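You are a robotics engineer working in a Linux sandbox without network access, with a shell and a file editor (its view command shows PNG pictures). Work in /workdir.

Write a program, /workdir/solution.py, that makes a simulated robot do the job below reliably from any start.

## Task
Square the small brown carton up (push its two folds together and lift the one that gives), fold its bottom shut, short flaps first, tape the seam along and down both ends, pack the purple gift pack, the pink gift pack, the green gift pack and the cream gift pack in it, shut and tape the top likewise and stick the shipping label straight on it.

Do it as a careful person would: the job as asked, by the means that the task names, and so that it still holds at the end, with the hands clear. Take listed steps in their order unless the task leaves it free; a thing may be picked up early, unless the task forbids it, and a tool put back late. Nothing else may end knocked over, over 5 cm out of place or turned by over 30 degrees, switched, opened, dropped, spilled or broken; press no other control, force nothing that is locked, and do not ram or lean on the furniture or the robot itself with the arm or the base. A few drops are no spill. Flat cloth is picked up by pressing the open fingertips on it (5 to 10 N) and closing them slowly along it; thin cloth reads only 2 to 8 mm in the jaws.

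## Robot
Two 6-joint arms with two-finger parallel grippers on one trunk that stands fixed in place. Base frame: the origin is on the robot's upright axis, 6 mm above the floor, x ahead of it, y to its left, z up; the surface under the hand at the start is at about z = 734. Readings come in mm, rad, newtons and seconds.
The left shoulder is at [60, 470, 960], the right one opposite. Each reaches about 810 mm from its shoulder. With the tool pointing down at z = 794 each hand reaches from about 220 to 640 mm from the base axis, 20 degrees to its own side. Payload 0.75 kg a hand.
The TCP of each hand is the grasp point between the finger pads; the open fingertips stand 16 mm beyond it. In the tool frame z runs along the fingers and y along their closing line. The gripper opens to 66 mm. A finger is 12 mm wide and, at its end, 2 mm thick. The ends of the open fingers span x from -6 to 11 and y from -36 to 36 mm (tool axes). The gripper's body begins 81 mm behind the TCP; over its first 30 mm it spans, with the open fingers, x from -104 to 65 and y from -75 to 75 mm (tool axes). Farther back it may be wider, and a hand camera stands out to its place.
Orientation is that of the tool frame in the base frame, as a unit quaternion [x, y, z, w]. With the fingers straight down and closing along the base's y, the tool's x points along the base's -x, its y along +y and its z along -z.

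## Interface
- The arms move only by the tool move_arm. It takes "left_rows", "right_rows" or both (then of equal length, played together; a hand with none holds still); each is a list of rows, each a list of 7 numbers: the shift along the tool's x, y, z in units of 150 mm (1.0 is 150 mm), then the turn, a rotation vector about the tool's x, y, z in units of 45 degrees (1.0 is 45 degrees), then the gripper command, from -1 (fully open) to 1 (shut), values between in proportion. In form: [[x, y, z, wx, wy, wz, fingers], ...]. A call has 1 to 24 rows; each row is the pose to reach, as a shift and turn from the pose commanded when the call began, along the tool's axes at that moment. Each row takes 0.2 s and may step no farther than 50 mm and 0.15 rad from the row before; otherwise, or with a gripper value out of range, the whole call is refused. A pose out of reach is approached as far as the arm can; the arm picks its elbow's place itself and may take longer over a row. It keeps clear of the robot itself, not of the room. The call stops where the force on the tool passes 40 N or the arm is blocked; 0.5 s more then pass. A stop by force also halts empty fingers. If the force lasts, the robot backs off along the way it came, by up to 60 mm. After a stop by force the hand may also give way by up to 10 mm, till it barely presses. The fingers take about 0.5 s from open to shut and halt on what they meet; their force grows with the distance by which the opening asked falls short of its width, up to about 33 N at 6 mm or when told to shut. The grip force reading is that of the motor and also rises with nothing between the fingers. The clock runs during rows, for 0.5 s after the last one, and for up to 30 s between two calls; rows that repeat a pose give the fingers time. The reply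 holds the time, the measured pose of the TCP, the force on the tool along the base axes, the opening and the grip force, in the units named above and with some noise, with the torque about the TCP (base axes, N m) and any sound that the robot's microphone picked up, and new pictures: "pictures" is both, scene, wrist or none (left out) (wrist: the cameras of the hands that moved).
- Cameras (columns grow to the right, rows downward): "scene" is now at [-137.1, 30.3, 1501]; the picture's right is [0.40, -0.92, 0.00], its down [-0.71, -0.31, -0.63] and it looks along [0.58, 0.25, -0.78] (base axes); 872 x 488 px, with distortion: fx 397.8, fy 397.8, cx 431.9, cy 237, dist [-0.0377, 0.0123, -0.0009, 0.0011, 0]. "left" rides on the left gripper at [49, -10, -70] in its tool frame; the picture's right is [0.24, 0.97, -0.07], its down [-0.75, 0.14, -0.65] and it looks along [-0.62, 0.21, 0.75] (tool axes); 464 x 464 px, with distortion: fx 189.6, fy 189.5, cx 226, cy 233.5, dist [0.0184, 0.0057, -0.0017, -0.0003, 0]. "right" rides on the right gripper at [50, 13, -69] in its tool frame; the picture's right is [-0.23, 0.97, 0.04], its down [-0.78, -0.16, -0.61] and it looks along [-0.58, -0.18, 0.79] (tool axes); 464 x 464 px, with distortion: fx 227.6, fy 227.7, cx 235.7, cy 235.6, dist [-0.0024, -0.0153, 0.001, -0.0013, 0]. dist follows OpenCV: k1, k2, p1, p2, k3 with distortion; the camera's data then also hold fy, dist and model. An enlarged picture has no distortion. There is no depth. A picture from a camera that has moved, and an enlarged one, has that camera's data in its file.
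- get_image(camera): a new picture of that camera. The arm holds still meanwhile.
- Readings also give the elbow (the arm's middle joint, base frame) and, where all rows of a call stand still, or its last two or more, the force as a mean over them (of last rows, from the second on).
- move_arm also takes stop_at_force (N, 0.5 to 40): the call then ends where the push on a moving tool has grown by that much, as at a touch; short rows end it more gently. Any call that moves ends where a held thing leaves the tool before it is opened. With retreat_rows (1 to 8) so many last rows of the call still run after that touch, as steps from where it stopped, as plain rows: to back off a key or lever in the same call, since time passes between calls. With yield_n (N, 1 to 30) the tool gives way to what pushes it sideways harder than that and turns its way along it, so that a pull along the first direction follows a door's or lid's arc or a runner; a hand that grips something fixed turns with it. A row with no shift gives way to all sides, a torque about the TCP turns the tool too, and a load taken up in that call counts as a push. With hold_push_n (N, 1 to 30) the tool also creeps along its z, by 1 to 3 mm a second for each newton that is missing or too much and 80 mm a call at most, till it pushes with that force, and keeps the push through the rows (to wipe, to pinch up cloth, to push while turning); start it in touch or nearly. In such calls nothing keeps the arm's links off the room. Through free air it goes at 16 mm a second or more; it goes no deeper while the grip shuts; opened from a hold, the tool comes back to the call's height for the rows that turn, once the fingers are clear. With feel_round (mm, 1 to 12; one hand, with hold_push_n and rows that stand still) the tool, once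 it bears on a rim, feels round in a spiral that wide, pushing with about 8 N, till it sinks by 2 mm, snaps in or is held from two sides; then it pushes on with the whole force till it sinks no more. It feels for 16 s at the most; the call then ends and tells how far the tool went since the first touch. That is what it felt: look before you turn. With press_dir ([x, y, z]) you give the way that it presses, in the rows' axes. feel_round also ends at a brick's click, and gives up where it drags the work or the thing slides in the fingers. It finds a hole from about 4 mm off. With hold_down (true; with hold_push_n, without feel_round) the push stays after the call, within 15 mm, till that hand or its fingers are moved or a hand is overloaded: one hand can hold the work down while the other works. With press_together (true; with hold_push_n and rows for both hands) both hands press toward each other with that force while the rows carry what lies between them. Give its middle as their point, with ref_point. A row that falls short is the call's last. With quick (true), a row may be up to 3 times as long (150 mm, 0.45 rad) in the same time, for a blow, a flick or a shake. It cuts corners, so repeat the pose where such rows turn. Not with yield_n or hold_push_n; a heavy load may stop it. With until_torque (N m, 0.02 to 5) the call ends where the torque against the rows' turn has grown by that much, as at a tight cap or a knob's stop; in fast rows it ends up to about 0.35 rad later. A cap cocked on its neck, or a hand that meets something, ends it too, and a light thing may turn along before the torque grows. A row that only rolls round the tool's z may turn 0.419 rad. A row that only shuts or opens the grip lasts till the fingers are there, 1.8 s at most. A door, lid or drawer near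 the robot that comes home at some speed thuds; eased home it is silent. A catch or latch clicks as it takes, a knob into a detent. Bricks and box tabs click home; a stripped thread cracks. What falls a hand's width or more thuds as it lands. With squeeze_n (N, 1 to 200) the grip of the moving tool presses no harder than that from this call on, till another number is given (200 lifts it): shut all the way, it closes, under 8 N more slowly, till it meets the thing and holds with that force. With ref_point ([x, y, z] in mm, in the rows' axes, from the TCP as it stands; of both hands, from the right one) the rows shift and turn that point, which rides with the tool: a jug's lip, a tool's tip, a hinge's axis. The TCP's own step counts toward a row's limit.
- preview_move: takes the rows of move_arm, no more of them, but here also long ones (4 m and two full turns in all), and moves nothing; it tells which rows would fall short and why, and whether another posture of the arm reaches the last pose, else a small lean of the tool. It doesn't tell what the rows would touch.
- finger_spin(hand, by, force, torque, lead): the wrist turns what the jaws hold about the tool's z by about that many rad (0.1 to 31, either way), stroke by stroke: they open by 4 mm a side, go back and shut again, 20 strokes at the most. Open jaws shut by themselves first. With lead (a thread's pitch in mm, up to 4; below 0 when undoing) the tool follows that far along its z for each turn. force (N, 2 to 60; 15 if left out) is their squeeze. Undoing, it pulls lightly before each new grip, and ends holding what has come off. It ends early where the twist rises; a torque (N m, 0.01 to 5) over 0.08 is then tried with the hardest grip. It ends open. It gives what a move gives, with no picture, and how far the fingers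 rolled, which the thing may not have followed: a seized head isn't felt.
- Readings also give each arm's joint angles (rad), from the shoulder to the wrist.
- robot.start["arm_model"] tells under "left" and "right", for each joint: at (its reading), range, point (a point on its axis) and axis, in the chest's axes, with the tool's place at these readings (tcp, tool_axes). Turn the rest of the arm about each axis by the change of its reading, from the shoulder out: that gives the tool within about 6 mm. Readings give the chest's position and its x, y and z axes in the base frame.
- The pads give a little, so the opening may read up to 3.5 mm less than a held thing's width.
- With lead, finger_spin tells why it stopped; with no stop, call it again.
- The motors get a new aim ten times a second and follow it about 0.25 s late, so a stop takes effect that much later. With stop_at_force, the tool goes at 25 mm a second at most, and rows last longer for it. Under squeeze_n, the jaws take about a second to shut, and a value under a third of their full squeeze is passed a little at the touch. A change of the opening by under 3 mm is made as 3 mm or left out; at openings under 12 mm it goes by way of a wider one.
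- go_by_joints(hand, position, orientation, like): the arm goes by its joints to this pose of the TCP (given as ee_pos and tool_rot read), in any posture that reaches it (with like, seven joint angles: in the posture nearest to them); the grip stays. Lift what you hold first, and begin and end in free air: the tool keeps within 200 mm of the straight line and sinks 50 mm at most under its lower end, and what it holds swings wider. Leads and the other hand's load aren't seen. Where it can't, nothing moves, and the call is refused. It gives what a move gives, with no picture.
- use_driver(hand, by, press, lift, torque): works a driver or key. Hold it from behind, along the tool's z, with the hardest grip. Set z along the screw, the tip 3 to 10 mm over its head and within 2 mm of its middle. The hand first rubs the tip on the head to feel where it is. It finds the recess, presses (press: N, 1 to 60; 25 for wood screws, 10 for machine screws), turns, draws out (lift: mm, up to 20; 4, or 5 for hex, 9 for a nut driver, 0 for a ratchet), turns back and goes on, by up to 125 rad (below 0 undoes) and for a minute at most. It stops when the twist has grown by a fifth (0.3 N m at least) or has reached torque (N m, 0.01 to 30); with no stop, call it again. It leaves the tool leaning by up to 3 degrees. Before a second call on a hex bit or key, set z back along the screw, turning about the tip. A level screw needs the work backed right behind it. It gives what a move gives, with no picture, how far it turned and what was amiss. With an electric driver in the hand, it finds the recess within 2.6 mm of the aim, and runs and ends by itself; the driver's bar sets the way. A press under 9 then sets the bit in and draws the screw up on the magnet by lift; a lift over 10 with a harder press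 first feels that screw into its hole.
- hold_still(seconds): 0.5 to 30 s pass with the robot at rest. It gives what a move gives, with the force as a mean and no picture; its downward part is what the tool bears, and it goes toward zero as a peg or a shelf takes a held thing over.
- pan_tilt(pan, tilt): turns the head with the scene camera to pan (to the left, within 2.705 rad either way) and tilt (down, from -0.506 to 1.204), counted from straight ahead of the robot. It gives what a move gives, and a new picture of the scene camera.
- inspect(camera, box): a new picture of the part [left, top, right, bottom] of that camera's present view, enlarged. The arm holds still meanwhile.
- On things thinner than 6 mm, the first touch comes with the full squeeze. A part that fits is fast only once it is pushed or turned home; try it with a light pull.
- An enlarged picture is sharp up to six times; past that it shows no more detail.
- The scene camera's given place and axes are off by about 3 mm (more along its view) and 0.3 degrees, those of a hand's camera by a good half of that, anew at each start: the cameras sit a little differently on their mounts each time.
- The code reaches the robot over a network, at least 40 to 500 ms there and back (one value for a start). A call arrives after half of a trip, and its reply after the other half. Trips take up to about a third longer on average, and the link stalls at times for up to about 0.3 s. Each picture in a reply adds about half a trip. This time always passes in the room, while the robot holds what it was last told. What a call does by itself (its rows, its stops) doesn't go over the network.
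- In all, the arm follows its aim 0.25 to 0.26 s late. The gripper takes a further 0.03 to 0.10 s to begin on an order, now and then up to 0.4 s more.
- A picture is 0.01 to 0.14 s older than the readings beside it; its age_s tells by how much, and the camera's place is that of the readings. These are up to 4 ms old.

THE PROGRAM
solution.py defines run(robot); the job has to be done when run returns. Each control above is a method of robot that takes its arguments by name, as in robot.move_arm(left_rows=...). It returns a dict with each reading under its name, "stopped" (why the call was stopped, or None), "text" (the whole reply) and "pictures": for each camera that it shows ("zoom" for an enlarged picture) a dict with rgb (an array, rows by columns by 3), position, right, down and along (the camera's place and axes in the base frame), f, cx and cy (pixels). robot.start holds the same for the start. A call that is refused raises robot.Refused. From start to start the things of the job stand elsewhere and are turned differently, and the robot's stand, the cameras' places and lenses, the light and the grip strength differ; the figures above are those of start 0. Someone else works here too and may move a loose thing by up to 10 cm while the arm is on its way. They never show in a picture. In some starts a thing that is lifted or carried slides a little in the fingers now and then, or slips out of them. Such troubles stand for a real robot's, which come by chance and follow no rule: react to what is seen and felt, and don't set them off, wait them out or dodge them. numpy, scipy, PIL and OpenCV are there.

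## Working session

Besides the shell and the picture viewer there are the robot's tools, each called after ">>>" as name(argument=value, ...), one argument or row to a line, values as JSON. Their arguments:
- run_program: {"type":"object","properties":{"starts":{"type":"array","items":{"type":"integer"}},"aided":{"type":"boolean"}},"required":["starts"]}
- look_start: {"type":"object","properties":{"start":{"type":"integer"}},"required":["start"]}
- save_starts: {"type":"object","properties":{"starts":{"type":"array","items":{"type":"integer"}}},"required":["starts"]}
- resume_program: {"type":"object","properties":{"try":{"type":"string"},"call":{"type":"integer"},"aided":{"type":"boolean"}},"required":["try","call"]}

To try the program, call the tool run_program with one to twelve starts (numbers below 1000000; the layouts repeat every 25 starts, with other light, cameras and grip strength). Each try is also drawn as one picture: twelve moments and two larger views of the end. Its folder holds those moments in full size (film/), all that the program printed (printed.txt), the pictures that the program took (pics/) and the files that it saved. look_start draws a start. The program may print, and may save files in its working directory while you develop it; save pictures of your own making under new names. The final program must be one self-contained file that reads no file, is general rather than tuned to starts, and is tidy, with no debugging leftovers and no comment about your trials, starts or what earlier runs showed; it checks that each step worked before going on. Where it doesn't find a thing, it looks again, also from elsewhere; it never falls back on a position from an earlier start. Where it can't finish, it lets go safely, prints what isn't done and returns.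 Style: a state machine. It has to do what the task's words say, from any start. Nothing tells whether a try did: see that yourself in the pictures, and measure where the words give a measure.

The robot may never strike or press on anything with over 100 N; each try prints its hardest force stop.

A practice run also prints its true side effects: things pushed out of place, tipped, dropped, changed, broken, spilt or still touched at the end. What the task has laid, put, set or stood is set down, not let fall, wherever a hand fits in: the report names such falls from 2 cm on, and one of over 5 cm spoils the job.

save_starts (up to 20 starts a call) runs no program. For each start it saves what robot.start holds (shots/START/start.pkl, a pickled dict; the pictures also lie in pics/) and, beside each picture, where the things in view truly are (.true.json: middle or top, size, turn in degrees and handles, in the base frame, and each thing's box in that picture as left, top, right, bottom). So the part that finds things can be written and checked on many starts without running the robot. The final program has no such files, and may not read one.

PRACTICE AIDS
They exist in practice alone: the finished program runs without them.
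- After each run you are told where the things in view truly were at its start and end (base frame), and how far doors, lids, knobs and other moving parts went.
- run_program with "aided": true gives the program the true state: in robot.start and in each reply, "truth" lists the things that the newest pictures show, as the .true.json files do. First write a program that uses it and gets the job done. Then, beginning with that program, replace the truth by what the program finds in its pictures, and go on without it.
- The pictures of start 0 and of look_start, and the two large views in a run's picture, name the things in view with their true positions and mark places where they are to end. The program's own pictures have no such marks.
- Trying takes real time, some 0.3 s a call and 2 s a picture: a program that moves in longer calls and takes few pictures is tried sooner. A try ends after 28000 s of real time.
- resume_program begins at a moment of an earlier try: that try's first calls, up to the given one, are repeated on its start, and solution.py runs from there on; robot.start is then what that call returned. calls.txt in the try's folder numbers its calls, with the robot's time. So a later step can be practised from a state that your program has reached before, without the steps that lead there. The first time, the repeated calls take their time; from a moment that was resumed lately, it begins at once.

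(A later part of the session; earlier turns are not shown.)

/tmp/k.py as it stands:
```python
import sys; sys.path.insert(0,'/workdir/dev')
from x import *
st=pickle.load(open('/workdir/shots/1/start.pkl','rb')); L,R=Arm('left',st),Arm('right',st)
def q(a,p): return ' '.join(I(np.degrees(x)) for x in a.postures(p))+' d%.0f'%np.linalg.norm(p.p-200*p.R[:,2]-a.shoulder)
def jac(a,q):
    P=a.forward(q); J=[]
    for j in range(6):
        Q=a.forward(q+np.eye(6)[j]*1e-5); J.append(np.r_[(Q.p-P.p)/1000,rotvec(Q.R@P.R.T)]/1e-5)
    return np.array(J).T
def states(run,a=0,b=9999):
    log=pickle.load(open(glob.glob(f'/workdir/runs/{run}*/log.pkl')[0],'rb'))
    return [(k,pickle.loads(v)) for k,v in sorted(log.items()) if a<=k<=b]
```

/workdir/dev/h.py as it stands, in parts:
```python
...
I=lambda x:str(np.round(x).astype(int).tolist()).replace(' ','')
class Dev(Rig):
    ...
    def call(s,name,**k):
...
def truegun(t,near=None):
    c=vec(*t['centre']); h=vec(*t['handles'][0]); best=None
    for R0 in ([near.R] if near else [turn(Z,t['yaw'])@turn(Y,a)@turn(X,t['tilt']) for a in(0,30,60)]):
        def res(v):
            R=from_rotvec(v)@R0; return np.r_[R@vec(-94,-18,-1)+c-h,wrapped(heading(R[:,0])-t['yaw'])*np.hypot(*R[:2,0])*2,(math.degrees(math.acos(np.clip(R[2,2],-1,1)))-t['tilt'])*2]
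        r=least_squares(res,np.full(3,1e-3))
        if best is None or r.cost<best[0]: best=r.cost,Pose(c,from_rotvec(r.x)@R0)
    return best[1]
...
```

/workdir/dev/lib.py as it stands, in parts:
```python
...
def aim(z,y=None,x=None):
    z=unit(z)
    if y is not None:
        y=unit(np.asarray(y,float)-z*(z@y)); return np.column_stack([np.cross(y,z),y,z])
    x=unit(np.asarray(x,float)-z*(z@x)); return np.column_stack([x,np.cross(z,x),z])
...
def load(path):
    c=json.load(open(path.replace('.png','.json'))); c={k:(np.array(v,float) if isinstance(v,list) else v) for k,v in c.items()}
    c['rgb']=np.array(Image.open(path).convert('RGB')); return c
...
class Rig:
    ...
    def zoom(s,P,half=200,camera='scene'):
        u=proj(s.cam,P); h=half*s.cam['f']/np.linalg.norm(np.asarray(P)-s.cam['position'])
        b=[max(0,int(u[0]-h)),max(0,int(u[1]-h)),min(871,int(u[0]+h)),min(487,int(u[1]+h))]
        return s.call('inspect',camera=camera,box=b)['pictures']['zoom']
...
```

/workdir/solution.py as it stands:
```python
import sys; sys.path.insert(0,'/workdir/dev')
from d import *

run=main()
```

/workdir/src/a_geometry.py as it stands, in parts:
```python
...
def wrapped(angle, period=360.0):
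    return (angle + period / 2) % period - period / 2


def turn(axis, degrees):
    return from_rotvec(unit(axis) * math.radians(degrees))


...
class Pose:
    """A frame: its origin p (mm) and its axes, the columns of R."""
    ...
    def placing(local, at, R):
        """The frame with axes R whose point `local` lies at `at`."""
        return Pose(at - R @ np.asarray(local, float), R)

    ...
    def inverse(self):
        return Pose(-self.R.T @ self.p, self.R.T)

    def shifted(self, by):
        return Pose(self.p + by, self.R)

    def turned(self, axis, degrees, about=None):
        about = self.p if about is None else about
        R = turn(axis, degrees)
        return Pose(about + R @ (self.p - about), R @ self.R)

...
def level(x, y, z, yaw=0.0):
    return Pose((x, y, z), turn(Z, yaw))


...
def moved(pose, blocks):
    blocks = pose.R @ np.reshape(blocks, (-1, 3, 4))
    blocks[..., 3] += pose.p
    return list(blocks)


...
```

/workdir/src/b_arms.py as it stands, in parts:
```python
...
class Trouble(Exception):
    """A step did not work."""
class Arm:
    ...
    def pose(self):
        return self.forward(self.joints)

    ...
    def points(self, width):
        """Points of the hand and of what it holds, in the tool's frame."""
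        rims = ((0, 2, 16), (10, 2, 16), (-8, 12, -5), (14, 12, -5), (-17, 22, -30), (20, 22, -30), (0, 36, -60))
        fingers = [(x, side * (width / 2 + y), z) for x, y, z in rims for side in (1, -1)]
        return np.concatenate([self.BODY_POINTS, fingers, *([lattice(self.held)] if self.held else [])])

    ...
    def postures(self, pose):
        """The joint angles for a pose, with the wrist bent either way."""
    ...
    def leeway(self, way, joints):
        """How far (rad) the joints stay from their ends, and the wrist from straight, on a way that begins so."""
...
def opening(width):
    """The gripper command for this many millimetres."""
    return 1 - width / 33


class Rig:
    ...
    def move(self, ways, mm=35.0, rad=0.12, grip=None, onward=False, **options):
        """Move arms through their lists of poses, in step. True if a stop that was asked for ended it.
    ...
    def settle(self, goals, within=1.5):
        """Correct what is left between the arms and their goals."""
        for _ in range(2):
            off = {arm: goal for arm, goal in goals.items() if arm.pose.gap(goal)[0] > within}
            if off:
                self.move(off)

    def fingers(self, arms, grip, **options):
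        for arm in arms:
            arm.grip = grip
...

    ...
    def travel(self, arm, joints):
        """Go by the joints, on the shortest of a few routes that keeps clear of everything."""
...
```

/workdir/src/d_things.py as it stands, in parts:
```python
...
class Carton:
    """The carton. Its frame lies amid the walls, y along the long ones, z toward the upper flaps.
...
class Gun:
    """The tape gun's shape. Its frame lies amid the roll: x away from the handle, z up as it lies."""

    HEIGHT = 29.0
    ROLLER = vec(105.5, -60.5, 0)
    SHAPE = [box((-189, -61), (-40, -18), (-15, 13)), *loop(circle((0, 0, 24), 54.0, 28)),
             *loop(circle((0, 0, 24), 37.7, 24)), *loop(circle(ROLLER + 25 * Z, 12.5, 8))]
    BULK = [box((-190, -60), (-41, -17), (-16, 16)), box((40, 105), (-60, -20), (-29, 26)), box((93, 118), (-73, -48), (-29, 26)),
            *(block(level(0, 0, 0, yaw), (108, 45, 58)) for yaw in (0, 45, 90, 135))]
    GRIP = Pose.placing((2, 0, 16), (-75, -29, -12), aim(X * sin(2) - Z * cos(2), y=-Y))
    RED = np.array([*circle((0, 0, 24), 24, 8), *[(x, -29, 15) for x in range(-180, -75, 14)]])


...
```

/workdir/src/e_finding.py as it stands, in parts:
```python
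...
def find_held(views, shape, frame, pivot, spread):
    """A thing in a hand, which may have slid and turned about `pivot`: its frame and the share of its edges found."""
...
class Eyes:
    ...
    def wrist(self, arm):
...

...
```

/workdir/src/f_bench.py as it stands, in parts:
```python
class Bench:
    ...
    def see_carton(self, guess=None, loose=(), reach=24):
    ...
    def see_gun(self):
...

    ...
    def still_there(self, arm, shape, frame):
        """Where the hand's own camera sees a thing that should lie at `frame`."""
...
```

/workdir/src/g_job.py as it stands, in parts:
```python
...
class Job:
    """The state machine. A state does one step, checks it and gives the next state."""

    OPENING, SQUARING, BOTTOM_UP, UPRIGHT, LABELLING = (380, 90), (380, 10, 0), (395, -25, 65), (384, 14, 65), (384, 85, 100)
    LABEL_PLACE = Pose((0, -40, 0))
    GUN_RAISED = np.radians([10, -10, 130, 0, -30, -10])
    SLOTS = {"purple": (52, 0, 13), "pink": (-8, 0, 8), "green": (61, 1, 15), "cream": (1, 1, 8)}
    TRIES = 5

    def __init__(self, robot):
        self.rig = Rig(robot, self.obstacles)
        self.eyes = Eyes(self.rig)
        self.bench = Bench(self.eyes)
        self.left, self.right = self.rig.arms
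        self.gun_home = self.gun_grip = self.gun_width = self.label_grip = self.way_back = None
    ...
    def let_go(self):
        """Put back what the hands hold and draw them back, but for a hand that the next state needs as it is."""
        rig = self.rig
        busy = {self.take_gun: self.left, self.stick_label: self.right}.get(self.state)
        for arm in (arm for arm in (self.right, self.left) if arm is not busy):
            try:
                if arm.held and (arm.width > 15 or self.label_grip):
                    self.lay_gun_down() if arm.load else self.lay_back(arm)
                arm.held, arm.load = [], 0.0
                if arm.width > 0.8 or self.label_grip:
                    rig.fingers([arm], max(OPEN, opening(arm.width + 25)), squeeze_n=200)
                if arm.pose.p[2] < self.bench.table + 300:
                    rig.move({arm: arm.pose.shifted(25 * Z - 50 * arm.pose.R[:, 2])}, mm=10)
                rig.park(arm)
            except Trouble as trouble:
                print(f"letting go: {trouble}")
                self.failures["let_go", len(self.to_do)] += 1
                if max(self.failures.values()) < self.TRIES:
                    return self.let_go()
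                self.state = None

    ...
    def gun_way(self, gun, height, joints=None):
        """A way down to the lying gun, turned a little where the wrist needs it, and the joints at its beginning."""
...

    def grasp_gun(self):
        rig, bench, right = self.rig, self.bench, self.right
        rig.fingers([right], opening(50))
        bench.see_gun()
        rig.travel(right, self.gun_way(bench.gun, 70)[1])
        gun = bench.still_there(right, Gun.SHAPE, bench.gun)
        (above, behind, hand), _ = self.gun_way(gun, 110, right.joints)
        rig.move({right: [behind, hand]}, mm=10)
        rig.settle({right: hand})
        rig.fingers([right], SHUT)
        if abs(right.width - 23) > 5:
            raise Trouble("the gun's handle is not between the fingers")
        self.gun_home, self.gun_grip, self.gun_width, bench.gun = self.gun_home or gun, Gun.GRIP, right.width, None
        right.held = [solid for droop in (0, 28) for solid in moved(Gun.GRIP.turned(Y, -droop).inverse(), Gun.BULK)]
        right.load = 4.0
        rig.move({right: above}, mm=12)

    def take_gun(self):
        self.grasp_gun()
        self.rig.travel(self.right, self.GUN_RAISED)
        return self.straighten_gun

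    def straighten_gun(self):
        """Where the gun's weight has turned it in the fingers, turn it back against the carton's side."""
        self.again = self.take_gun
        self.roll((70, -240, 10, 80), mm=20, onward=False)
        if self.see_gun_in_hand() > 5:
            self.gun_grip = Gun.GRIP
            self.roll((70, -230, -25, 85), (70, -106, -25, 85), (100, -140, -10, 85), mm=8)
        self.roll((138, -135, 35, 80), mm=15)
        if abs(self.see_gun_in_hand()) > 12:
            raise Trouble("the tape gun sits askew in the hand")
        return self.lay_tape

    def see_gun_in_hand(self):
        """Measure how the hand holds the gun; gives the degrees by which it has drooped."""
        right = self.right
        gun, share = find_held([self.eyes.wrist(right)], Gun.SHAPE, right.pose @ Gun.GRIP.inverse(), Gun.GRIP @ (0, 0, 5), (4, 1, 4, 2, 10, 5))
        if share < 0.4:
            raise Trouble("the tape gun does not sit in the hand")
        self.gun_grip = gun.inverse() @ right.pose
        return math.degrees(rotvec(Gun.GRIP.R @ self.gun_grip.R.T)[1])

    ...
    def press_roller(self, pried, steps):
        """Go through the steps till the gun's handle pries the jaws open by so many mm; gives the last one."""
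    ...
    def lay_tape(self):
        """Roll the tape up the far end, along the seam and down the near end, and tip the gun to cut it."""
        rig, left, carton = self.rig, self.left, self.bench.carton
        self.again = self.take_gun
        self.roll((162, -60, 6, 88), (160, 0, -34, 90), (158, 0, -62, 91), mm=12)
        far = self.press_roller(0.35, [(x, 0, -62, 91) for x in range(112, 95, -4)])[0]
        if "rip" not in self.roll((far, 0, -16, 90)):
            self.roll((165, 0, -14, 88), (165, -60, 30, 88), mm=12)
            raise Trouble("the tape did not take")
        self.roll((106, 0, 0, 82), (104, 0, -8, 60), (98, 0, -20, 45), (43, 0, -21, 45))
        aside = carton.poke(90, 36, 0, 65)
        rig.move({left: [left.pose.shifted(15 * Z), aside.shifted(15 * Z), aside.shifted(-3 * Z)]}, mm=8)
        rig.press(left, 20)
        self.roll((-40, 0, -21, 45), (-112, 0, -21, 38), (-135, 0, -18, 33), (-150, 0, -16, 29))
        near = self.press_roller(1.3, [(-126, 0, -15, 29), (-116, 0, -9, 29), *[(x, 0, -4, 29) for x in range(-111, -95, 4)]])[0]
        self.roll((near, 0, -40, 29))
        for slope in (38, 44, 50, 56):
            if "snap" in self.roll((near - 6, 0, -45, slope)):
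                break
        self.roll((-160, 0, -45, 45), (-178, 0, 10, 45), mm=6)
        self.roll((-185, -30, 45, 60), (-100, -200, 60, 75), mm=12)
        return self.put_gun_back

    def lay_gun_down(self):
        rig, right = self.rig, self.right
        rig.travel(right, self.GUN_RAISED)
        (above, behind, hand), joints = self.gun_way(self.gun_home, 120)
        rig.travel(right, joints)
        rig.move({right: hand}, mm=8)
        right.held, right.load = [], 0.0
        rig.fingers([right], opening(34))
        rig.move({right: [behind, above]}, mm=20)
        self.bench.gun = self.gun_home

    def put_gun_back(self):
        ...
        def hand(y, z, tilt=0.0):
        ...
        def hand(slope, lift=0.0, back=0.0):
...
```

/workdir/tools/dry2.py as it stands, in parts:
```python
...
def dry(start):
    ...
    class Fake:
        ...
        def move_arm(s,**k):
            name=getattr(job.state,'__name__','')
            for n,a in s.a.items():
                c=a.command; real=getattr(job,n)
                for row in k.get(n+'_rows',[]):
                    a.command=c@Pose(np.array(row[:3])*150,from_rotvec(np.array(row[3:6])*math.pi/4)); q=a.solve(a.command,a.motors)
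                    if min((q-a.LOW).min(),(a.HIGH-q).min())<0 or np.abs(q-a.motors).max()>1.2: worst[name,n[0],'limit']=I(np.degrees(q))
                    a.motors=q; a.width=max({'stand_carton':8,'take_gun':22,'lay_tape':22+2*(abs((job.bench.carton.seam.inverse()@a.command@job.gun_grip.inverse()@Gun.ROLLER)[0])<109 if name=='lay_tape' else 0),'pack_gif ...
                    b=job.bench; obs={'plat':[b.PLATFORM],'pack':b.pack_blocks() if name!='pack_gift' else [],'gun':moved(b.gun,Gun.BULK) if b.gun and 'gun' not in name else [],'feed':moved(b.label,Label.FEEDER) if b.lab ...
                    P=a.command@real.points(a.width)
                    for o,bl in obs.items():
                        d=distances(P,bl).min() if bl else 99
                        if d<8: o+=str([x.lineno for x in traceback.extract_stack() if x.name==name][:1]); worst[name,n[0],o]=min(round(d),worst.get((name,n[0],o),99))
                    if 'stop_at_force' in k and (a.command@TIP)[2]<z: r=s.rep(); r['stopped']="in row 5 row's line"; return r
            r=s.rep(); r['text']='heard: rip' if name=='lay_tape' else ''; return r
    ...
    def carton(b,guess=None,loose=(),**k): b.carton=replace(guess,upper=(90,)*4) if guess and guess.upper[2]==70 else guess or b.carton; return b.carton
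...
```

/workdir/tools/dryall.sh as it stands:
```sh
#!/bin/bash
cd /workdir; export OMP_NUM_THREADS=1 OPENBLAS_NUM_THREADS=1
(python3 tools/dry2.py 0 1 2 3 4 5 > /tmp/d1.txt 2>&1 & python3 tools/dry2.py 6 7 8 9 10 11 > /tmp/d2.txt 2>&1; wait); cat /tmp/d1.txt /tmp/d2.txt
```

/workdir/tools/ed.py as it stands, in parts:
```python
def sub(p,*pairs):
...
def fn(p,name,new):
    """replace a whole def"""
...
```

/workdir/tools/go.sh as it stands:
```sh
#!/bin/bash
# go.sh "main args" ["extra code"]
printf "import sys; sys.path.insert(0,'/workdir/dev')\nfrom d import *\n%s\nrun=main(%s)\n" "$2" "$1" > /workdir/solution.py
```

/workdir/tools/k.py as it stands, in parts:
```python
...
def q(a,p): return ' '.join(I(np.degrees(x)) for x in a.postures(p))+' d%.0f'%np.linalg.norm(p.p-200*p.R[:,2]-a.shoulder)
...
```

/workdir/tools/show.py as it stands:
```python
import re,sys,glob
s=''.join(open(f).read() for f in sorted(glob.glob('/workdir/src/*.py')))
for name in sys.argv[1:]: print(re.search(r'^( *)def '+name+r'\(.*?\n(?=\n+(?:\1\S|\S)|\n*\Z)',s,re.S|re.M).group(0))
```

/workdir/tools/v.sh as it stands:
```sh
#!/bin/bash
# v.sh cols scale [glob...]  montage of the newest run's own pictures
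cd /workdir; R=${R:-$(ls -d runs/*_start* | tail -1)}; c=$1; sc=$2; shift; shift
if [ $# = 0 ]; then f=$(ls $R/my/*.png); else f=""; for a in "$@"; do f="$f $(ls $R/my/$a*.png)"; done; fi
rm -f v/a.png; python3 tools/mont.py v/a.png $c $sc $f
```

View /workdir/v/a.png

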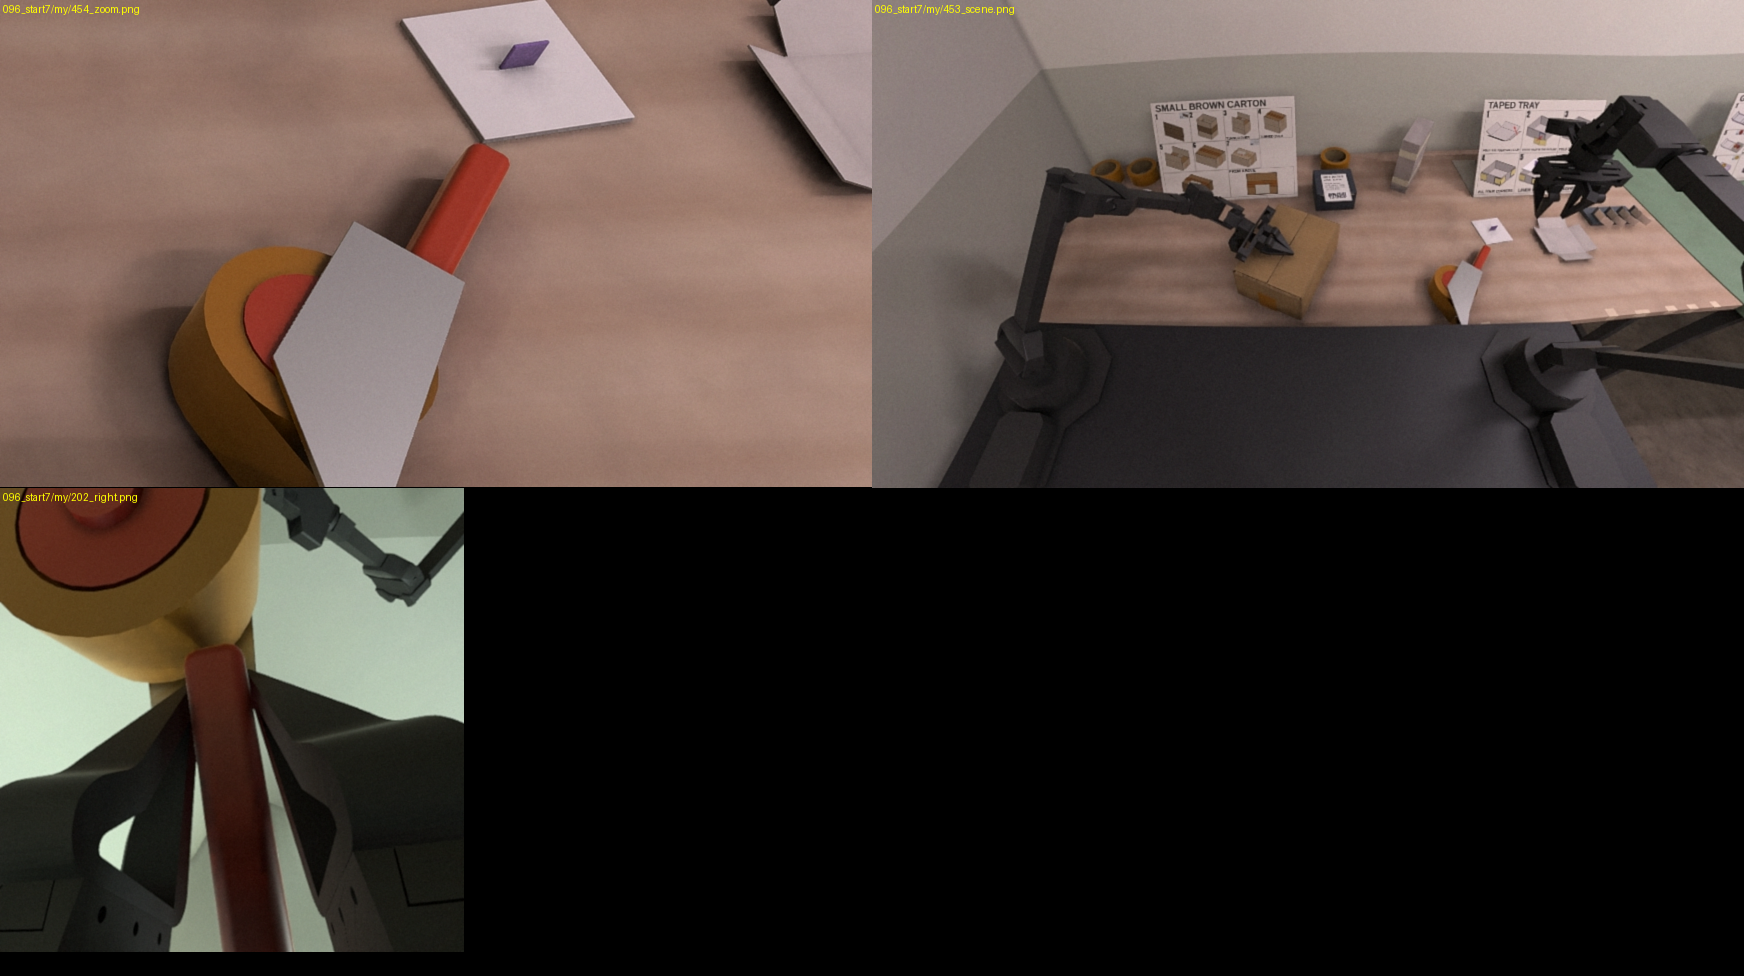

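```bash
cd /workdir && grep -n "take_gun" runs/096_start7/out.txt | head -3 | cut -c1-80; grep -n "def truegun" -A6 dev/h.py; cat > dev/x1.py <<'E'
from d import *
def depth_test(job):
    rig,bench,right=job.rig,job.bench,job.right; tap=rig.robot; tap.pics=False
    rig.fingers([right],opening(50)); bench.see_gun(); rig.travel(right,job.gun_way(bench.gun,70)[1])
    for x,depth in((-75,-12),(-77,-17),(-78,-21),(-79,-25)):
        for sq in (200,25,21,17):
            Gun.GRIP=Pose.placing((2,0,16),(x,-29,depth),aim(X*sin(2)-Z*cos(2),y=-Y))
            try:
                gun=bench.gun=bench.still_there(right,Gun.SHAPE,bench.gun)
                (above,behind,hand),_=job.gun_way(gun,70,right.joints)
                rig.move({right:[behind,hand]},mm=10); rig.settle({right:hand}); rig.fingers([right],SHUT,squeeze_n=sq); t0=right.torque.copy(); f0=right.force.copy()
                right.load=4.; rig.move({right:hand.shifted(50*Z)},mm=12); r=rig.call('hold_still',seconds=3); job.eyes.wrist(right); t=tap.T['red tape gun']
                g=truegun(t,right.pose@Gun.GRIP.inverse())
                print(x,depth,sq,'grip',r['right_finger_force'],'w',right.width,'tilt',t['tilt'],'tip',I(g.inverse()@(right.pose@(2,0,16))-(37,10,0)),'F',I(f0),'T',(right.torque-t0).round(2))
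                rig.move({right:hand},mm=8); right.load=0; rig.fingers([right],opening(50),squeeze_n=200); rig.move({right:[behind,above]},mm=20)
                if t['tilt']>9: break
            except Trouble as e: print(x,depth,sq,e); right.load=0; rig.fingers([right],opening(50),squeeze_n=200); rig.move({right:above},mm=20)
    job.state=None
E
tools/go.sh "resume=('096_start7',188),hook=depth_test" "from x1 import *"
```

```text
17:@187 take_gun F17 1s #189g0.79 #190S0.83 #193S0.85[2,-1,-1]
22:@216 take_gun F17 1s #218g0.79 #219S0.82 #222S0.86[2,-1,-1]
37:@436 take_gun F19 1s #438g0.79 #439S0.85 #442S0.87[1,-1,-1]
77:def truegun(t,near=None):
78-    c=vec(*t['centre']); h=vec(*t['handles'][0]); best=None
79-    for R0 in ([near.R] if near else [turn(Z,t['yaw'])@turn(Y,a)@turn(X,t['tilt']) for a in(0,30,60)]):
80-        def res(v):
81-            R=from_rotvec(v)@R0; return np.r_[R@vec(-94,-18,-1)+c-h,wrapped(heading(R[:,0])-t['yaw'])*np.hypot(*R[:2,0])*2,(math.degrees(math.acos(np.clip(R[2,2],-1,1)))-t['tilt'])*2]
82-        r=least_squares(res,np.full(3,1e-3))
83-        if best is None or r.cost<best[0]: best=r.cost,Pose(c,from_rotvec(r.x)@R0)
```

```bash
cd /workdir && tools/go.sh "resume=('096_start7',41),hook=depth_test" "from x1 import *"; grep -n "^@" runs/096_start7/out.txt | head -4 | cut -c1-40
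```

```text
1:@0 survey F8 3s #6f0.52 #8p0.37 #10p0.
2:@19 calibrate_arms F8 5s #40cal0.60 [ 
3:@42 place_carton F26 7s #43f0.54 #45p0
4:@80 open_carton F24 0s #84S0.63[2,0,-3
```

```bash
cd /workdir && tools/go.sh "resume=('096_start7',42),hook=depth_test" "from x1 import *"
```

```text
(no output)
```

>>> resume_program(
  try="096_start7",
  call=42,
  aided=true,
)

```text
start 7: the program ran to its end; ended at 176 s after 71 calls; force stops 0; side effects: none; picture: runs/097_start7/film.png
truly, at the start (base frame, mm): small brown carton middle [364.0, 170.0, 742.0], turned -86.0 degrees; purple gift pack middle [247.0, 386.0, 759.0], turned -74.0 degrees; small brown carton inside top [319.0, 167.0, 829.0], turned -86.0 degrees; pink gift pack middle [539.0, 482.0, 759.0], turned 85.0 degrees; green gift pack middle [560.0, 296.0, 759.0], turned -101.0 degrees; cream gift pack middle [409.0, 393.0, 759.0], turned -30.0 degrees; shipping label middle [624.0, -118.0, 816.0], turned -86.0 degrees; small brown carton back bottom flap middle [282.0, -6.0, 752.0], turned to 0.0 degrees (shut 90.0, open 0.0); small brown carton back wall middle [375.0, 0.0, 752.0], turned to 178.0 degrees (shut 90.0, open 0.0); small brown carton front bottom flap middle [270.0, 163.0, 742.0], turned to 0.0 degrees (shut 90.0, open 0.0); small brown carton left bottom flap middle [272.0, 198.0, 749.0], turned to 0.0 degrees (shut 90.0, open 0.0); small brown carton left wall middle [361.0, 205.0, 749.0], turned to 2.0 degrees (shut 90.0, open 0.0); small brown carton back top flap middle [469.0, 7.0, 752.0], turned to 0.0 degrees (shut 90.0, open 0.0); small brown carton front top flap middle [457.0, 176.0, 742.0], turned to 0.0 degrees (shut 90.0, open 0.0);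 small brown carton left top flap middle [451.0, 211.0, 749.0], turned to 0.0 degrees (shut 90.0, open 0.0); pink ribbon reel middle [642.0, 483.0, 751.0], turned -82.0 degrees
truly, at the end (base frame, mm): small brown carton middle [364.0, 170.0, 742.0], turned -86.0 degrees; purple gift pack middle [247.0, 386.0, 759.0], turned -74.0 degrees; small brown carton inside top [319.0, 167.0, 829.0], turned -86.0 degrees; pink gift pack middle [539.0, 482.0, 759.0], turned 85.0 degrees; green gift pack middle [560.0, 296.0, 759.0], turned -101.0 degrees; cream gift pack middle [409.0, 393.0, 759.0], turned -30.0 degrees; shipping label middle [624.0, -118.0, 816.0], turned -86.0 degrees; red tape gun middle [427.0, -272.0, 769.0], turned 34.0 degrees; white liner pad middle [516.0, -587.0, 753.0], turned -80.0 degrees; small brown carton back wall middle [375.0, 0.0, 752.0], turned to 178.0 degrees (shut 90.0, open 0.0); label feeder middle [650.0, -116.0, 778.0], turned -86.0 degrees; small brown carton back bottom flap middle [282.0, -6.0, 752.0], turned to 0.0 degrees (shut 90.0, open 0.0); small brown carton back top flap middle [469.0, 7.0, 752.0], turned to 0.0 degrees (shut 90.0, open 0.0); bundle of greyboard middle [751.0, -369.0, 835.0], turned -4.0 degrees; small brown carton left bottom flap middle [272.0, 198.0, 749.0], turned to 0.0 degrees (shut 90.0, open 0.0); small brown carton left wall middle [361.0, 205.0, 749.0], turned to 2.0 degrees (shut 90.0, open 0.0)
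truly, parts that move: small brown carton back bottom flap turns from 90 (shut) to 0 (open) degrees: 0 at the start, 0 to 0 on the way, 0 at the end; small brown carton back wall turns from 90 (shut) to 0 (open) degrees: 178 at the start, 178 to 178 on the way, 178 at the end; small brown carton front bottom flap turns from 90 (shut) to 0 (open) degrees: 0 at the start, 0 to 0 on the way, 0 at the end; small brown carton left bottom flap turns from 90 (shut) to 0 (open) degrees: 0 at the start, 0 to 0 on the way, 0 at the end; small brown carton left wall turns from 90 (shut) to 0 (open) degrees: 2 at the start, 2 to 2 on the way, 2 at the end; small brown carton back top flap turns from 90 (shut) to 0 (open) degrees: 0 at the start, 0 to 0 on the way, 0 at the end; small brown carton front top flap turns from 90 (shut) to 0 (open) degrees: 0 at the start, 0 to 0 on the way, 0 at the end; small brown carton left top flap turns from 90 (shut) to 0 (open) degrees: 0 at the start, 0 to 0 on the way, 0 at the end
```

```bash
cd /workdir && cat runs/097*/out.txt | cut -c1-150
```

```text
-75 -12 200 grip 32.8 w 21.6 tilt 3 tip [-72,-29,-9] F [-3,0,3] T [-0.2  0.1  0. ]
-75 -12 25 grip 22.3 w 21.9 tilt 15 tip [-71,-29,-9] F [-5,-3,5] T [ 0.2  0.1 -0.1]
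-77 -17 200 grip 32.9 w 21.6 tilt 0 tip [-74,-30,-14] F [-2,-1,0] T [-0.   0.2  0.1]
-77 -17 25 grip 22.4 w 21.9 tilt 15 tip [-73,-30,-14] F [-2,-1,2] T [ 0.2 -0.   0. ]
-78 -21 200 grip 32.6 w 21.9 tilt 15 tip [-74,-28,-19] F [-5,-3,6] T [ 0.1  0.2 -0. ]
-79 -25 200 grip 33.5 w 21.9 tilt 15 tip [-74,-28,-23] F [-4,-2,3] T [-0.1  0.   0.1]
@113 END ['square the carton up']
```

```bash
cd /workdir; cat > /tmp/t.py <<'E'
import sys; sys.path.insert(0,'/workdir/tools')
from k import *
G={}
for s in range(12):
    for f in glob.glob(f'/workdir/runs/*_start{s}/my/01*zoom.json'):
        t=json.load(open(f)).get('truth',{}).get('red tape gun')
        if t: G[s]=t
    for j in (0,25,50):
        for f in glob.glob(f'/workdir/shots/{s+j}/pics/*.true.json'):
            for t in json.load(open(f))['things']:
                if t['name']=='red tape gun': G[s]=t
pickle.dump(G,open('/tmp/guns.pkl','wb'))
def rolled(gun,roll,slope,yaw=0):
    rim=vec(105,-72,-27); return gun@Pose.placing(rim,rim,turn(Z,yaw)@turn(Y,slope)@turn(X,roll))@Gun.GRIP
for s,t in G.items():
    gun=level(*t['centre'][:2],770,t['yaw'])@Pose((37,10,0))
    print(s,I(gun.p[:2]),t['yaw'],*[I(np.degrees(R.postures(rolled(gun,*a))[1][3:])) for a in((8,0),(30,10),(60,20),(85,40))],q(R,rolled(gun,60,20))[-4:])
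seam=Carton(level(395,-25,875,65)).seam
for *pl,sl in((70,-240,10,80),(138,-135,35,80),(-100,-200,60,75),(0,0,0,45)): print(q(R,seam@Pose.placing(Gun.ROLLER,pl,aim(-Y,x=X*cos(sl)-Z*sin(sl)))@Gun.GRIP))
E
python3 /tmp/t.py
```

```text
0 [406,-257] 60.0 [-170,-44,-51] [-165,-82,-50] [-151,-120,-38] [-105,-144,25] d557
1 [479,-425] 4.0 [-166,-36,-19] [-152,-66,-33] [-137,-96,-33] [-118,-113,-6] d464
2 [414,-269] 57.0 [-170,-44,-50] [-165,-81,-49] [-151,-120,-38] [-105,-144,25] d554
3 [513,-320] 18.0 [-168,-43,-17] [-153,-73,-28] [-135,-101,-25] [-111,-117,7] d519
4 [363,-316] 61.0 [-170,-40,-60] [-169,-77,-57] [-159,-114,-49] [-134,-139,-10] d512
5 [496,-425] -8.0 [-166,-34,-4] [-146,-60,-25] [-130,-87,-31] [-113,-104,-9] d430
6 [375,-351] 68.0 [-172,-43,-71] [-174,-81,-64] [-166,-121,-54] [-134,-150,-7] d539
7 [448,-256] 30.0 [-167,-39,-21] [-153,-70,-32] [-137,-100,-30] [-116,-117,0] d495
8 [521,-372] 7.0 [-167,-40,-12] [-151,-69,-26] [-133,-96,-26] [-112,-112,1] d494
9 [470,-324] 10.0 [-166,-35,-9] [-148,-63,-27] [-132,-90,-31] [-114,-107,-8] d445
10 [467,-251] -1.0 [-169,-33,18] [-139,-51,-14] [-117,-74,-30] [-103,-93,-15] d383
11 [430,-270] -13.0 [-170,-27,35] [-129,-40,-13] [-107,-66,-39] [-97,-87,-28] d296
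[4,-23,138,102,63,-128] [4,-23,138,-78,-63,52] d270
[14,-3,114,104,53,-125] [14,-3,114,-76,-53,55] d379
[66,-42,140,-165,7,150] [66,-42,140,15,-7,-30] d261
[64,6,118,-178,33,134] [64,6,118,2,-33,-46] d363
```

```bash
cd /workdir && python3 tools/show.py turned placing | head -20; cat > /tmp/e.py <<'E'
import sys; sys.path.insert(0,'/workdir/tools')
from ed import *
sub('d','(-75, -29, -12), aim','(-76, -29, -15), aim','    ROLLER = vec(105.5, -60.5, 0)','    ROLLER, RIM, HANDLE = vec(105.5, -60.5, 0), vec(105, -72, -27), vec(-75, -29, -1)')
fn('g','gun_way','''
    def gun_way(self, gun):
        """The hand's way down to the lying gun and up with it, and the joints at both ends.

        Lifted level, the gun would turn in the fingers; so it is first rolled up on its roller's rim."""
        rolled = [gun @ Gun.GRIP.turned(X, roll, Gun.RIM) for roll in (28, 52)]
        raised = gun.turned(Z, -0.4 * wrapped(gun.yaw)) @ Gun.GRIP.turned(X, 60, Gun.RIM).turned(Y, 12, Gun.RIM).shifted(110 * Z)
        for lean in range(3, 19, 3):
            hand = Gun.GRIP.turned(X, lean, Gun.HANDLE)
            way = [gun @ hand.shifted((-8, 0, 70)), gun @ hand.shifted((-8, 0, 4)), gun @ hand, *rolled, raised]
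            first, last = (self.right.postures(pose)[1] for pose in (way[0], raised))
            if self.right.leeway(way, first) > 0.02:
                return way, first, last
        raise Trouble("the tape gun's place is out of reach")
''')
fn('g','grasp_gun','''
    def grasp_gun(self):
        rig, bench, right = self.rig, self.bench, self.right
        rig.fingers([right], opening(50))
        bench.see_gun()
        rig.travel(right, self.gun_way(bench.gun)[1])
        gun = bench.still_there(right, Gun.SHAPE, bench.gun)
        way = self.gun_way(gun)[0]
        rig.move({right: way[1:3]}, mm=10)
        rig.settle({right: way[2]})
        rig.fingers([right], SHUT)
        if abs(right.width - 24) > 6:
            raise Trouble("the gun's handle is not between the fingers")
        self.gun_home, self.gun_grip, bench.gun = self.gun_home or gun, Gun.GRIP, None
        right.held = [solid for droop in (0, 28) for solid in moved(Gun.GRIP.turned(Y, -droop).inverse(), Gun.BULK)]
        right.load = 4.0
        rig.move({right: way[3:]}, mm=12, rad=0.08)
''')
fn('g','take_gun','''
    def take_gun(self):
        """Bring the gun beside the carton, and measure how it sits in the hand."""
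        right = self.right
        self.grasp_gun()
        self.rig.travel(right, right.postures(self.gun_hand(138, -150, 35, 80))[1])
        gun, share = find_held([self.eyes.wrist(right)], Gun.SHAPE, right.pose @ Gun.GRIP.inverse(), Gun.HANDLE, (4, 1, 4, 4, 10, 5))
        self.gun_grip, self.gun_width = gun.inverse() @ right.pose, right.width
        if share < 0.4 or self.gun_grip.gap(Gun.GRIP)[1] > 0.28:
            raise Trouble("the tape gun sits askew in the hand")
        return self.lay_tape
''')
fn('g','straighten_gun',''); fn('g','see_gun_in_hand','')
fn('g','roll','''
    def gun_hand(self, x, y, z, slope):
        """The hand with the gun's roller at a place in the seam's frame, and the handle at a slope."""
        return self.bench.carton.seam @ Pose.placing(Gun.ROLLER, (x, y, z), aim(-Y, x=X * cos(slope) - Z * sin(slope))) @ self.gun_grip

    def roll(self, *steps, mm=4.0, onward=True):
        """Take the gun through these steps; gives what was heard."""
        self.rig.heard = ""
        self.rig.move({self.right: [self.gun_hand(*step) for step in steps]}, mm=mm, rad=min(0.08, mm / 100), onward=onward)
        return self.rig.heard
''')
sub('g','''        self.roll((162, -60, 6, 88), (160, 0, -34, 90), (158, 0, -62, 91), mm=12)
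        far = self.press_roller(0.35, [(x, 0, -62, 91) for x in range(112, 95, -4)])[0]
        if "rip" not in self.roll((far, 0, -16, 90)):
            self.roll((165, 0, -14, 88), (165, -60, 30, 88), mm=12)
            raise Trouble("the tape did not take")
''','''        for pried in (0.35, 1.0):
            self.roll((162, -60, 6, 88), (160, 0, -34, 90), (158, 0, -62, 91), mm=12, onward=False)
            far = self.press_roller(pried, [(x, 0, -62, 91) for x in range(112, 91, -4)])[0]
            if "rip" in self.roll((far, 0, -16, 90)):
                break
            self.roll((165, 0, -14, 88), (165, -60, 30, 88), mm=12)
        else:
            raise Trouble("the tape did not take")
''','''    GUN_RAISED = np.radians([10, -10, 130, 0, -30, -10])
''','','''        right = self.right
        self.grasp_gun()
        self.rig.travel(''','''        right = self.right
        self.bench.see_carton()
        self.grasp_gun()
        self.rig.travel(''')
fn('g','lay_gun_down','''
    def lay_gun_down(self):
        rig, right = self.rig, self.right
        way, _, joints = self.gun_way(self.gun_home)
        rig.travel(right, joints)
        rig.move({right: way[:1:-1]}, mm=10, rad=0.08)
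        right.held, right.load = [], 0.0
        rig.fingers([right], opening(40))
        rig.move({right: [way[1], way[0].shifted(40 * Z)]}, mm=20)
        self.bench.gun = self.gun_home
''')
sub('tools/dry2.py',"'take_gun':22,","'take_gun':22,'put_gun_back':22,","                    P=a.command@real.points(a.width)\n","                    P=a.command@real.points(a.width)\n                    if real.load and a.command.p[2]>z+75: worst['gz',name[:3],'']=max(round(abs(a.command.R[2,2]),2),worst.get(('gz',name[:3],''),0))\n")
E
python3 /tmp/e.py; tools/dryall.sh | sed -E 's/ (open_carton|at)\/[^ ]*//g'
```

```text
    def turned(self, axis, degrees, about=None):
        about = self.p if about is None else about
        R = turn(axis, degrees)
        return Pose(about + R @ (self.p - about), R @ self.R)

    def placing(local, at, R):
        """The frame with axes R whose point `local` lies at `at`."""
        return Pose(at - R @ np.asarray(local, float), R)

0 351 gz/tak/:0.59 gz/lay/:0.03 gz/put/:0.68
1 346 gz/tak/:0.6 gz/lay/:0.03 gz/put/:0.59
2 375 gz/tak/:0.59 gz/lay/:0.03 gz/put/:0.68 lay_tape/r/plat[506]:5
3 348 gz/tak/:0.6 gz/lay/:0.03 gz/put/:0.59
take_gun: the tape gun's place is out of reach
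Not done: shut and tape its bottom; pack the purple gift pack; pack the pink gift pack; pack the green gift pack; pack the cream gift pack; shut and tape its top; stick the label on.
4 113 stand_carton/r/gun[255]:7
5 352 gz/tak/:0.6 gz/lay/:0.03 gz/put/:0.59
take_gun: the tape gun's place is out of reach
Not done: shut and tape its bottom; pack the purple gift pack; pack the pink gift pack; pack the green gift pack; pack the cream gift pack; shut and tape its top; stick the label on.
6 113
7 348 gz/tak/:0.6 gz/lay/:0.03 gz/put/:0.59
8 345 gz/tak/:0.6 gz/lay/:0.03 gz/put/:0.59 lay_tape/r/plat[506]:4 lay_tape/r/plat[508]:8
9 347 gz/tak/:0.6 gz/lay/:0.03 gz/put/:0.59
10 351 gz/tak/:0.6 gz/lay/:0.03 gz/put/:0.59
11 350 gz/tak/:0.6 gz/lay/:0.03 gz/put/:0.6
```

```bash
cd /workdir && sed -n 2p runs/096_start6/out.txt; ls runs/096_start6/my | grep -E "^0[23].*(left|right).png" | tr '\n' ' '; R=runs/096_start6 tools/v.sh 5 0.8 $(ls runs/096_start6/my | grep -E "^0[23].*(left|right).png" | cut -c1-4) 371_ 351_
```

```text
@19 calibrate_arms F7 6s #39cal0.45 [ 2.  1.7 -2.5 -3.9 -1.8 -1.7] [-0.5 -0.3 -0.1 -1.1 -1. -0.7][9,-11,2] #40f0.50
021_left.png 023_left.png 025_left.png 028_left.png 031_right.png 033_right.png 035_right.png 038_right.png 
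```

View /workdir/v/a.png

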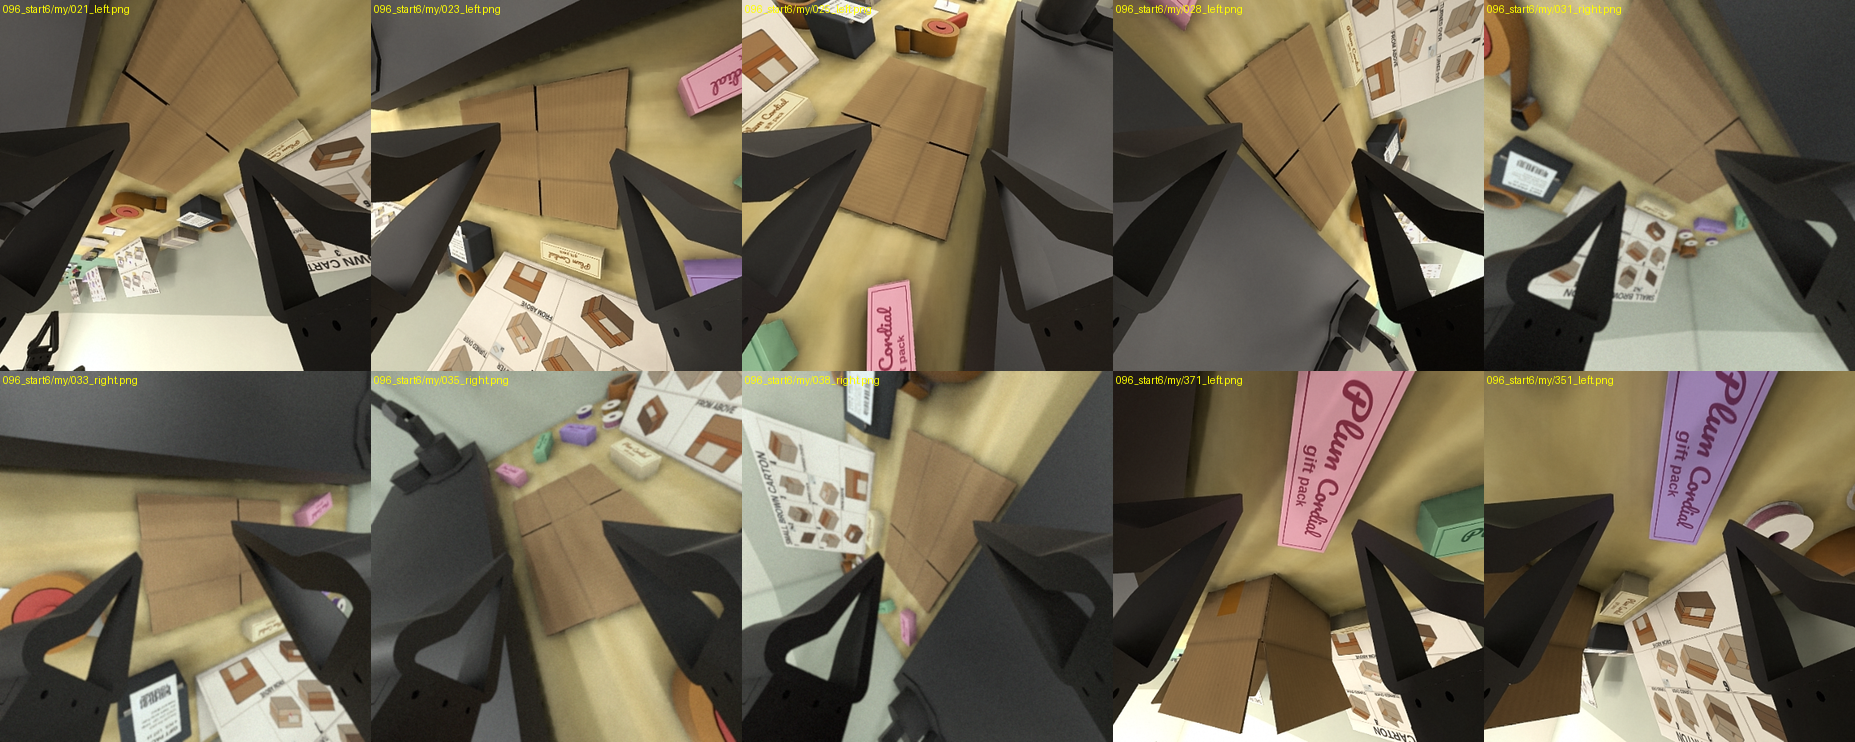

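```bash
cd /workdir && sed -n '/def contrast/,$p' src/c_vision.py; grep -n "def draw\|def overlay" -A7 dev/h.py
```

```text
    def contrast(self, segments, blurred, width):
        """From 0 to 1: how plainly the picture has an edge along each segment."""
        along, across = self.strips(segments, 3)
        side = width * across[..., None, :]
        step = np.linalg.norm((self.at(along + side, blurred) - self.at(along - side, blurred)).mean(-2), axis=-1)
        return step / (step + 0.12) * self.holds(along[..., 1, :])

    def edges(self, segments, reach):
        """For each segment the edge within `reach` mm: its pixel, the way across it and its strength."""
        along, across = self.strips(segments, 16)
        offsets = np.linspace(-1, 1, 41) * (reach + 2 / np.linalg.norm(across, axis=-1, keepdims=True))
        profile = self.at(along[:, None] + offsets[:, :, None, None] * across[:, None, None]).mean(2)
        slope = np.linalg.norm(ndimage.gaussian_filter1d(profile, 2.0, axis=1, order=1, mode="nearest"), axis=-1)
        best = (slope * np.exp(-np.linspace(-1, 1, 41) ** 2)).argmax(1)
        rows = np.arange(len(best))
        for _ in range(4):
            near = np.clip(best[:, None] + (-1, 0, 1), 0, 40)
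            best = near[rows, slope[rows[:, None], near].argmax(1)]
        step = 7 * slope[rows, best]
        return along.mean(1) + offsets[rows, best, None] * across, across, step ** 2 / (step ** 2 + 0.05 ** 2)


class Outline:
    """The pieces of some cuboids' edges that a view shows."""

    def __init__(self, view, blocks, piece=24.0):
        owners, ends = [], []
        for index, solid in enumerate(blocks):
            halves = np.linalg.norm(solid[:, :3], axis=0)
            corners = ((-1, -1), (-1, 1), (1, -1), (1, 1)) if halves.min() > 0 else ((0, 0),)
            for axis in np.flatnonzero(halves > 3):
                cuts = np.linspace(-1, 1, max(1, round(2 * halves[axis] / piece)) + 1)
                pieces = [[(a, *corner), (b, *corner)] for a, b in zip(cuts, cuts[1:]) for corner in corners]
                ends.append(np.roll(pieces, axis, -1))
                owners += [index] * len(pieces)
        self.owners, self.ends = np.array(owners), np.insert(np.concatenate(ends), 3, 1.0, axis=-1)
        segments = self.of(blocks)
        seen = view.sees(segments.mean(1), blocks)
        sight = unit(segments.mean(1) - view.frame.p)
        seen &= np.abs((unit(segments[:, 1] - segments[:, 0]) * sight).sum(1)) < 0.95
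        self.owners, self.ends = self.owners[seen], self.ends[seen]

    def of(self, blocks):
        return np.einsum("kij,kej->kei", np.asarray(blocks)[self.owners], self.ends)


def grid(reach_x, reach_y, step):
    xs, ys = (np.arange(-round(r / step), round(r / step) + 1) * step for r in (reach_x, reach_y))
    return np.stack(np.broadcast_arrays(xs[:, None], ys, 0.0), -1).reshape(-1, 3)


def search(view, shape, places, yaws, step, paint=()):
    """Where among the places, and how turned, a shape best matches a picture: the score and the frame.

    The score is that of its edges, times that of `paint`: pairs of the shape's points and an image of
    how well each pixel would suit them."""
    middle = places.mean(0)
    blurred = cv2.GaussianBlur(view.tones, (0, 0), max(0.6, 0.35 * step * view.scale(middle)))
    hidden = view.hidden()
    bare = copy.copy(view)
    bare.screens = []
    best = []
    for yaw in yaws:
        frame, shifts, scores = level(*middle, yaw), places - middle, np.ones(len(places))
        for points, image in paint:
            scores *= view.at(view.pixels(frame @ points + shifts[:, None]), image).mean(1)
        shifts, scores = (values[scores >= 0.4 * scores.max()] for values in (shifts, scores))
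        segments = Outline(bare, moved(frame, shape), 40.0).of(moved(frame, shape)) + shifts[:, None, None]
        seen = 1 - view.at(view.pixels(segments.mean(-2)), hidden)
        scores *= (view.contrast(segments, blurred, 0.7 * step) * seen + 0.3 * (1 - seen)).sum(1) / (seen.shape[1] + 4)
        best.append((scores.max(), frame.shifted(shifts[scores.argmax()])))
    return max(best, key=lambda found: found[0])


def fit(views, build, guess, spread, reaches=(7.0, 4.0, 2.0, 1.2)):
    """Adjust the numbers that `build` turns into cuboids till their edges lie on those of the pictures.

    Gives the numbers and the share of the edges that were found."""
    numbers = guess = np.array(guess, float)
    spread = np.array(spread, float)
    for reach in reaches:
        blocks = build(numbers)
        outlines = [(view, Outline(view, blocks)) for view in views]
        found = [(view, line, *view.edges(line.of(blocks), reach)) for view, line in outlines if len(line.owners)]
        if not found:
            return numbers, 0.0
        weights = np.concatenate([f[4] for f in found])

        def misses(trial):
            built = np.asarray(build(trial))
            return np.concatenate([((view.pixels(line.of(built)).mean(1) - spot) * across).sum(1) / (across ** 2).sum(1)
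                                   for view, line, spot, across, _ in found])

        miss = misses(numbers)
        slopes = np.column_stack([(misses(numbers + nudge) - miss) / 0.01 for nudge in np.diag(0.01 * spread)])
        change = np.zeros(len(numbers))
        for _ in range(12):
            trust = weights / ((0.35 * reach) ** 2 + (miss + slopes @ change) ** 2)
            change = np.linalg.solve(slopes.T * trust @ slopes + np.eye(len(change)),
                                     (guess - numbers) / spread - slopes.T @ (trust * miss))
        numbers = numbers + change * spread
    return numbers, (weights * (np.abs(misses(numbers)) < reach)).sum() / (len(weights) + 3)

67:def draw(view,blocks,rgb,col=(0,255,0),sc=1):
68-    im=rgb if rgb.shape[1]!=view.size[0] else cv2.resize(rgb,None,fx=sc,fy=sc)
69-    o=Outline(view,blocks,12.)
70-    for a,b in (view.pixels(o.of(blocks))+.5)*sc-.5:
71-        b=(a+b)/2; cv2.line(im,tuple(int(v*16) for v in a),tuple(int(v*16) for v in b),col,1,cv2.LINE_AA,4)
72-    return im
73-def tile(ims,cols,path='/workdir/v/a.png',sc=1):
74-    h=max(i.shape[0] for i in ims); w=max(i.shape[1] for i in ims); o=np.zeros((h*((len(ims)-1)//cols+1),w*cols,3),np.uint8)
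```

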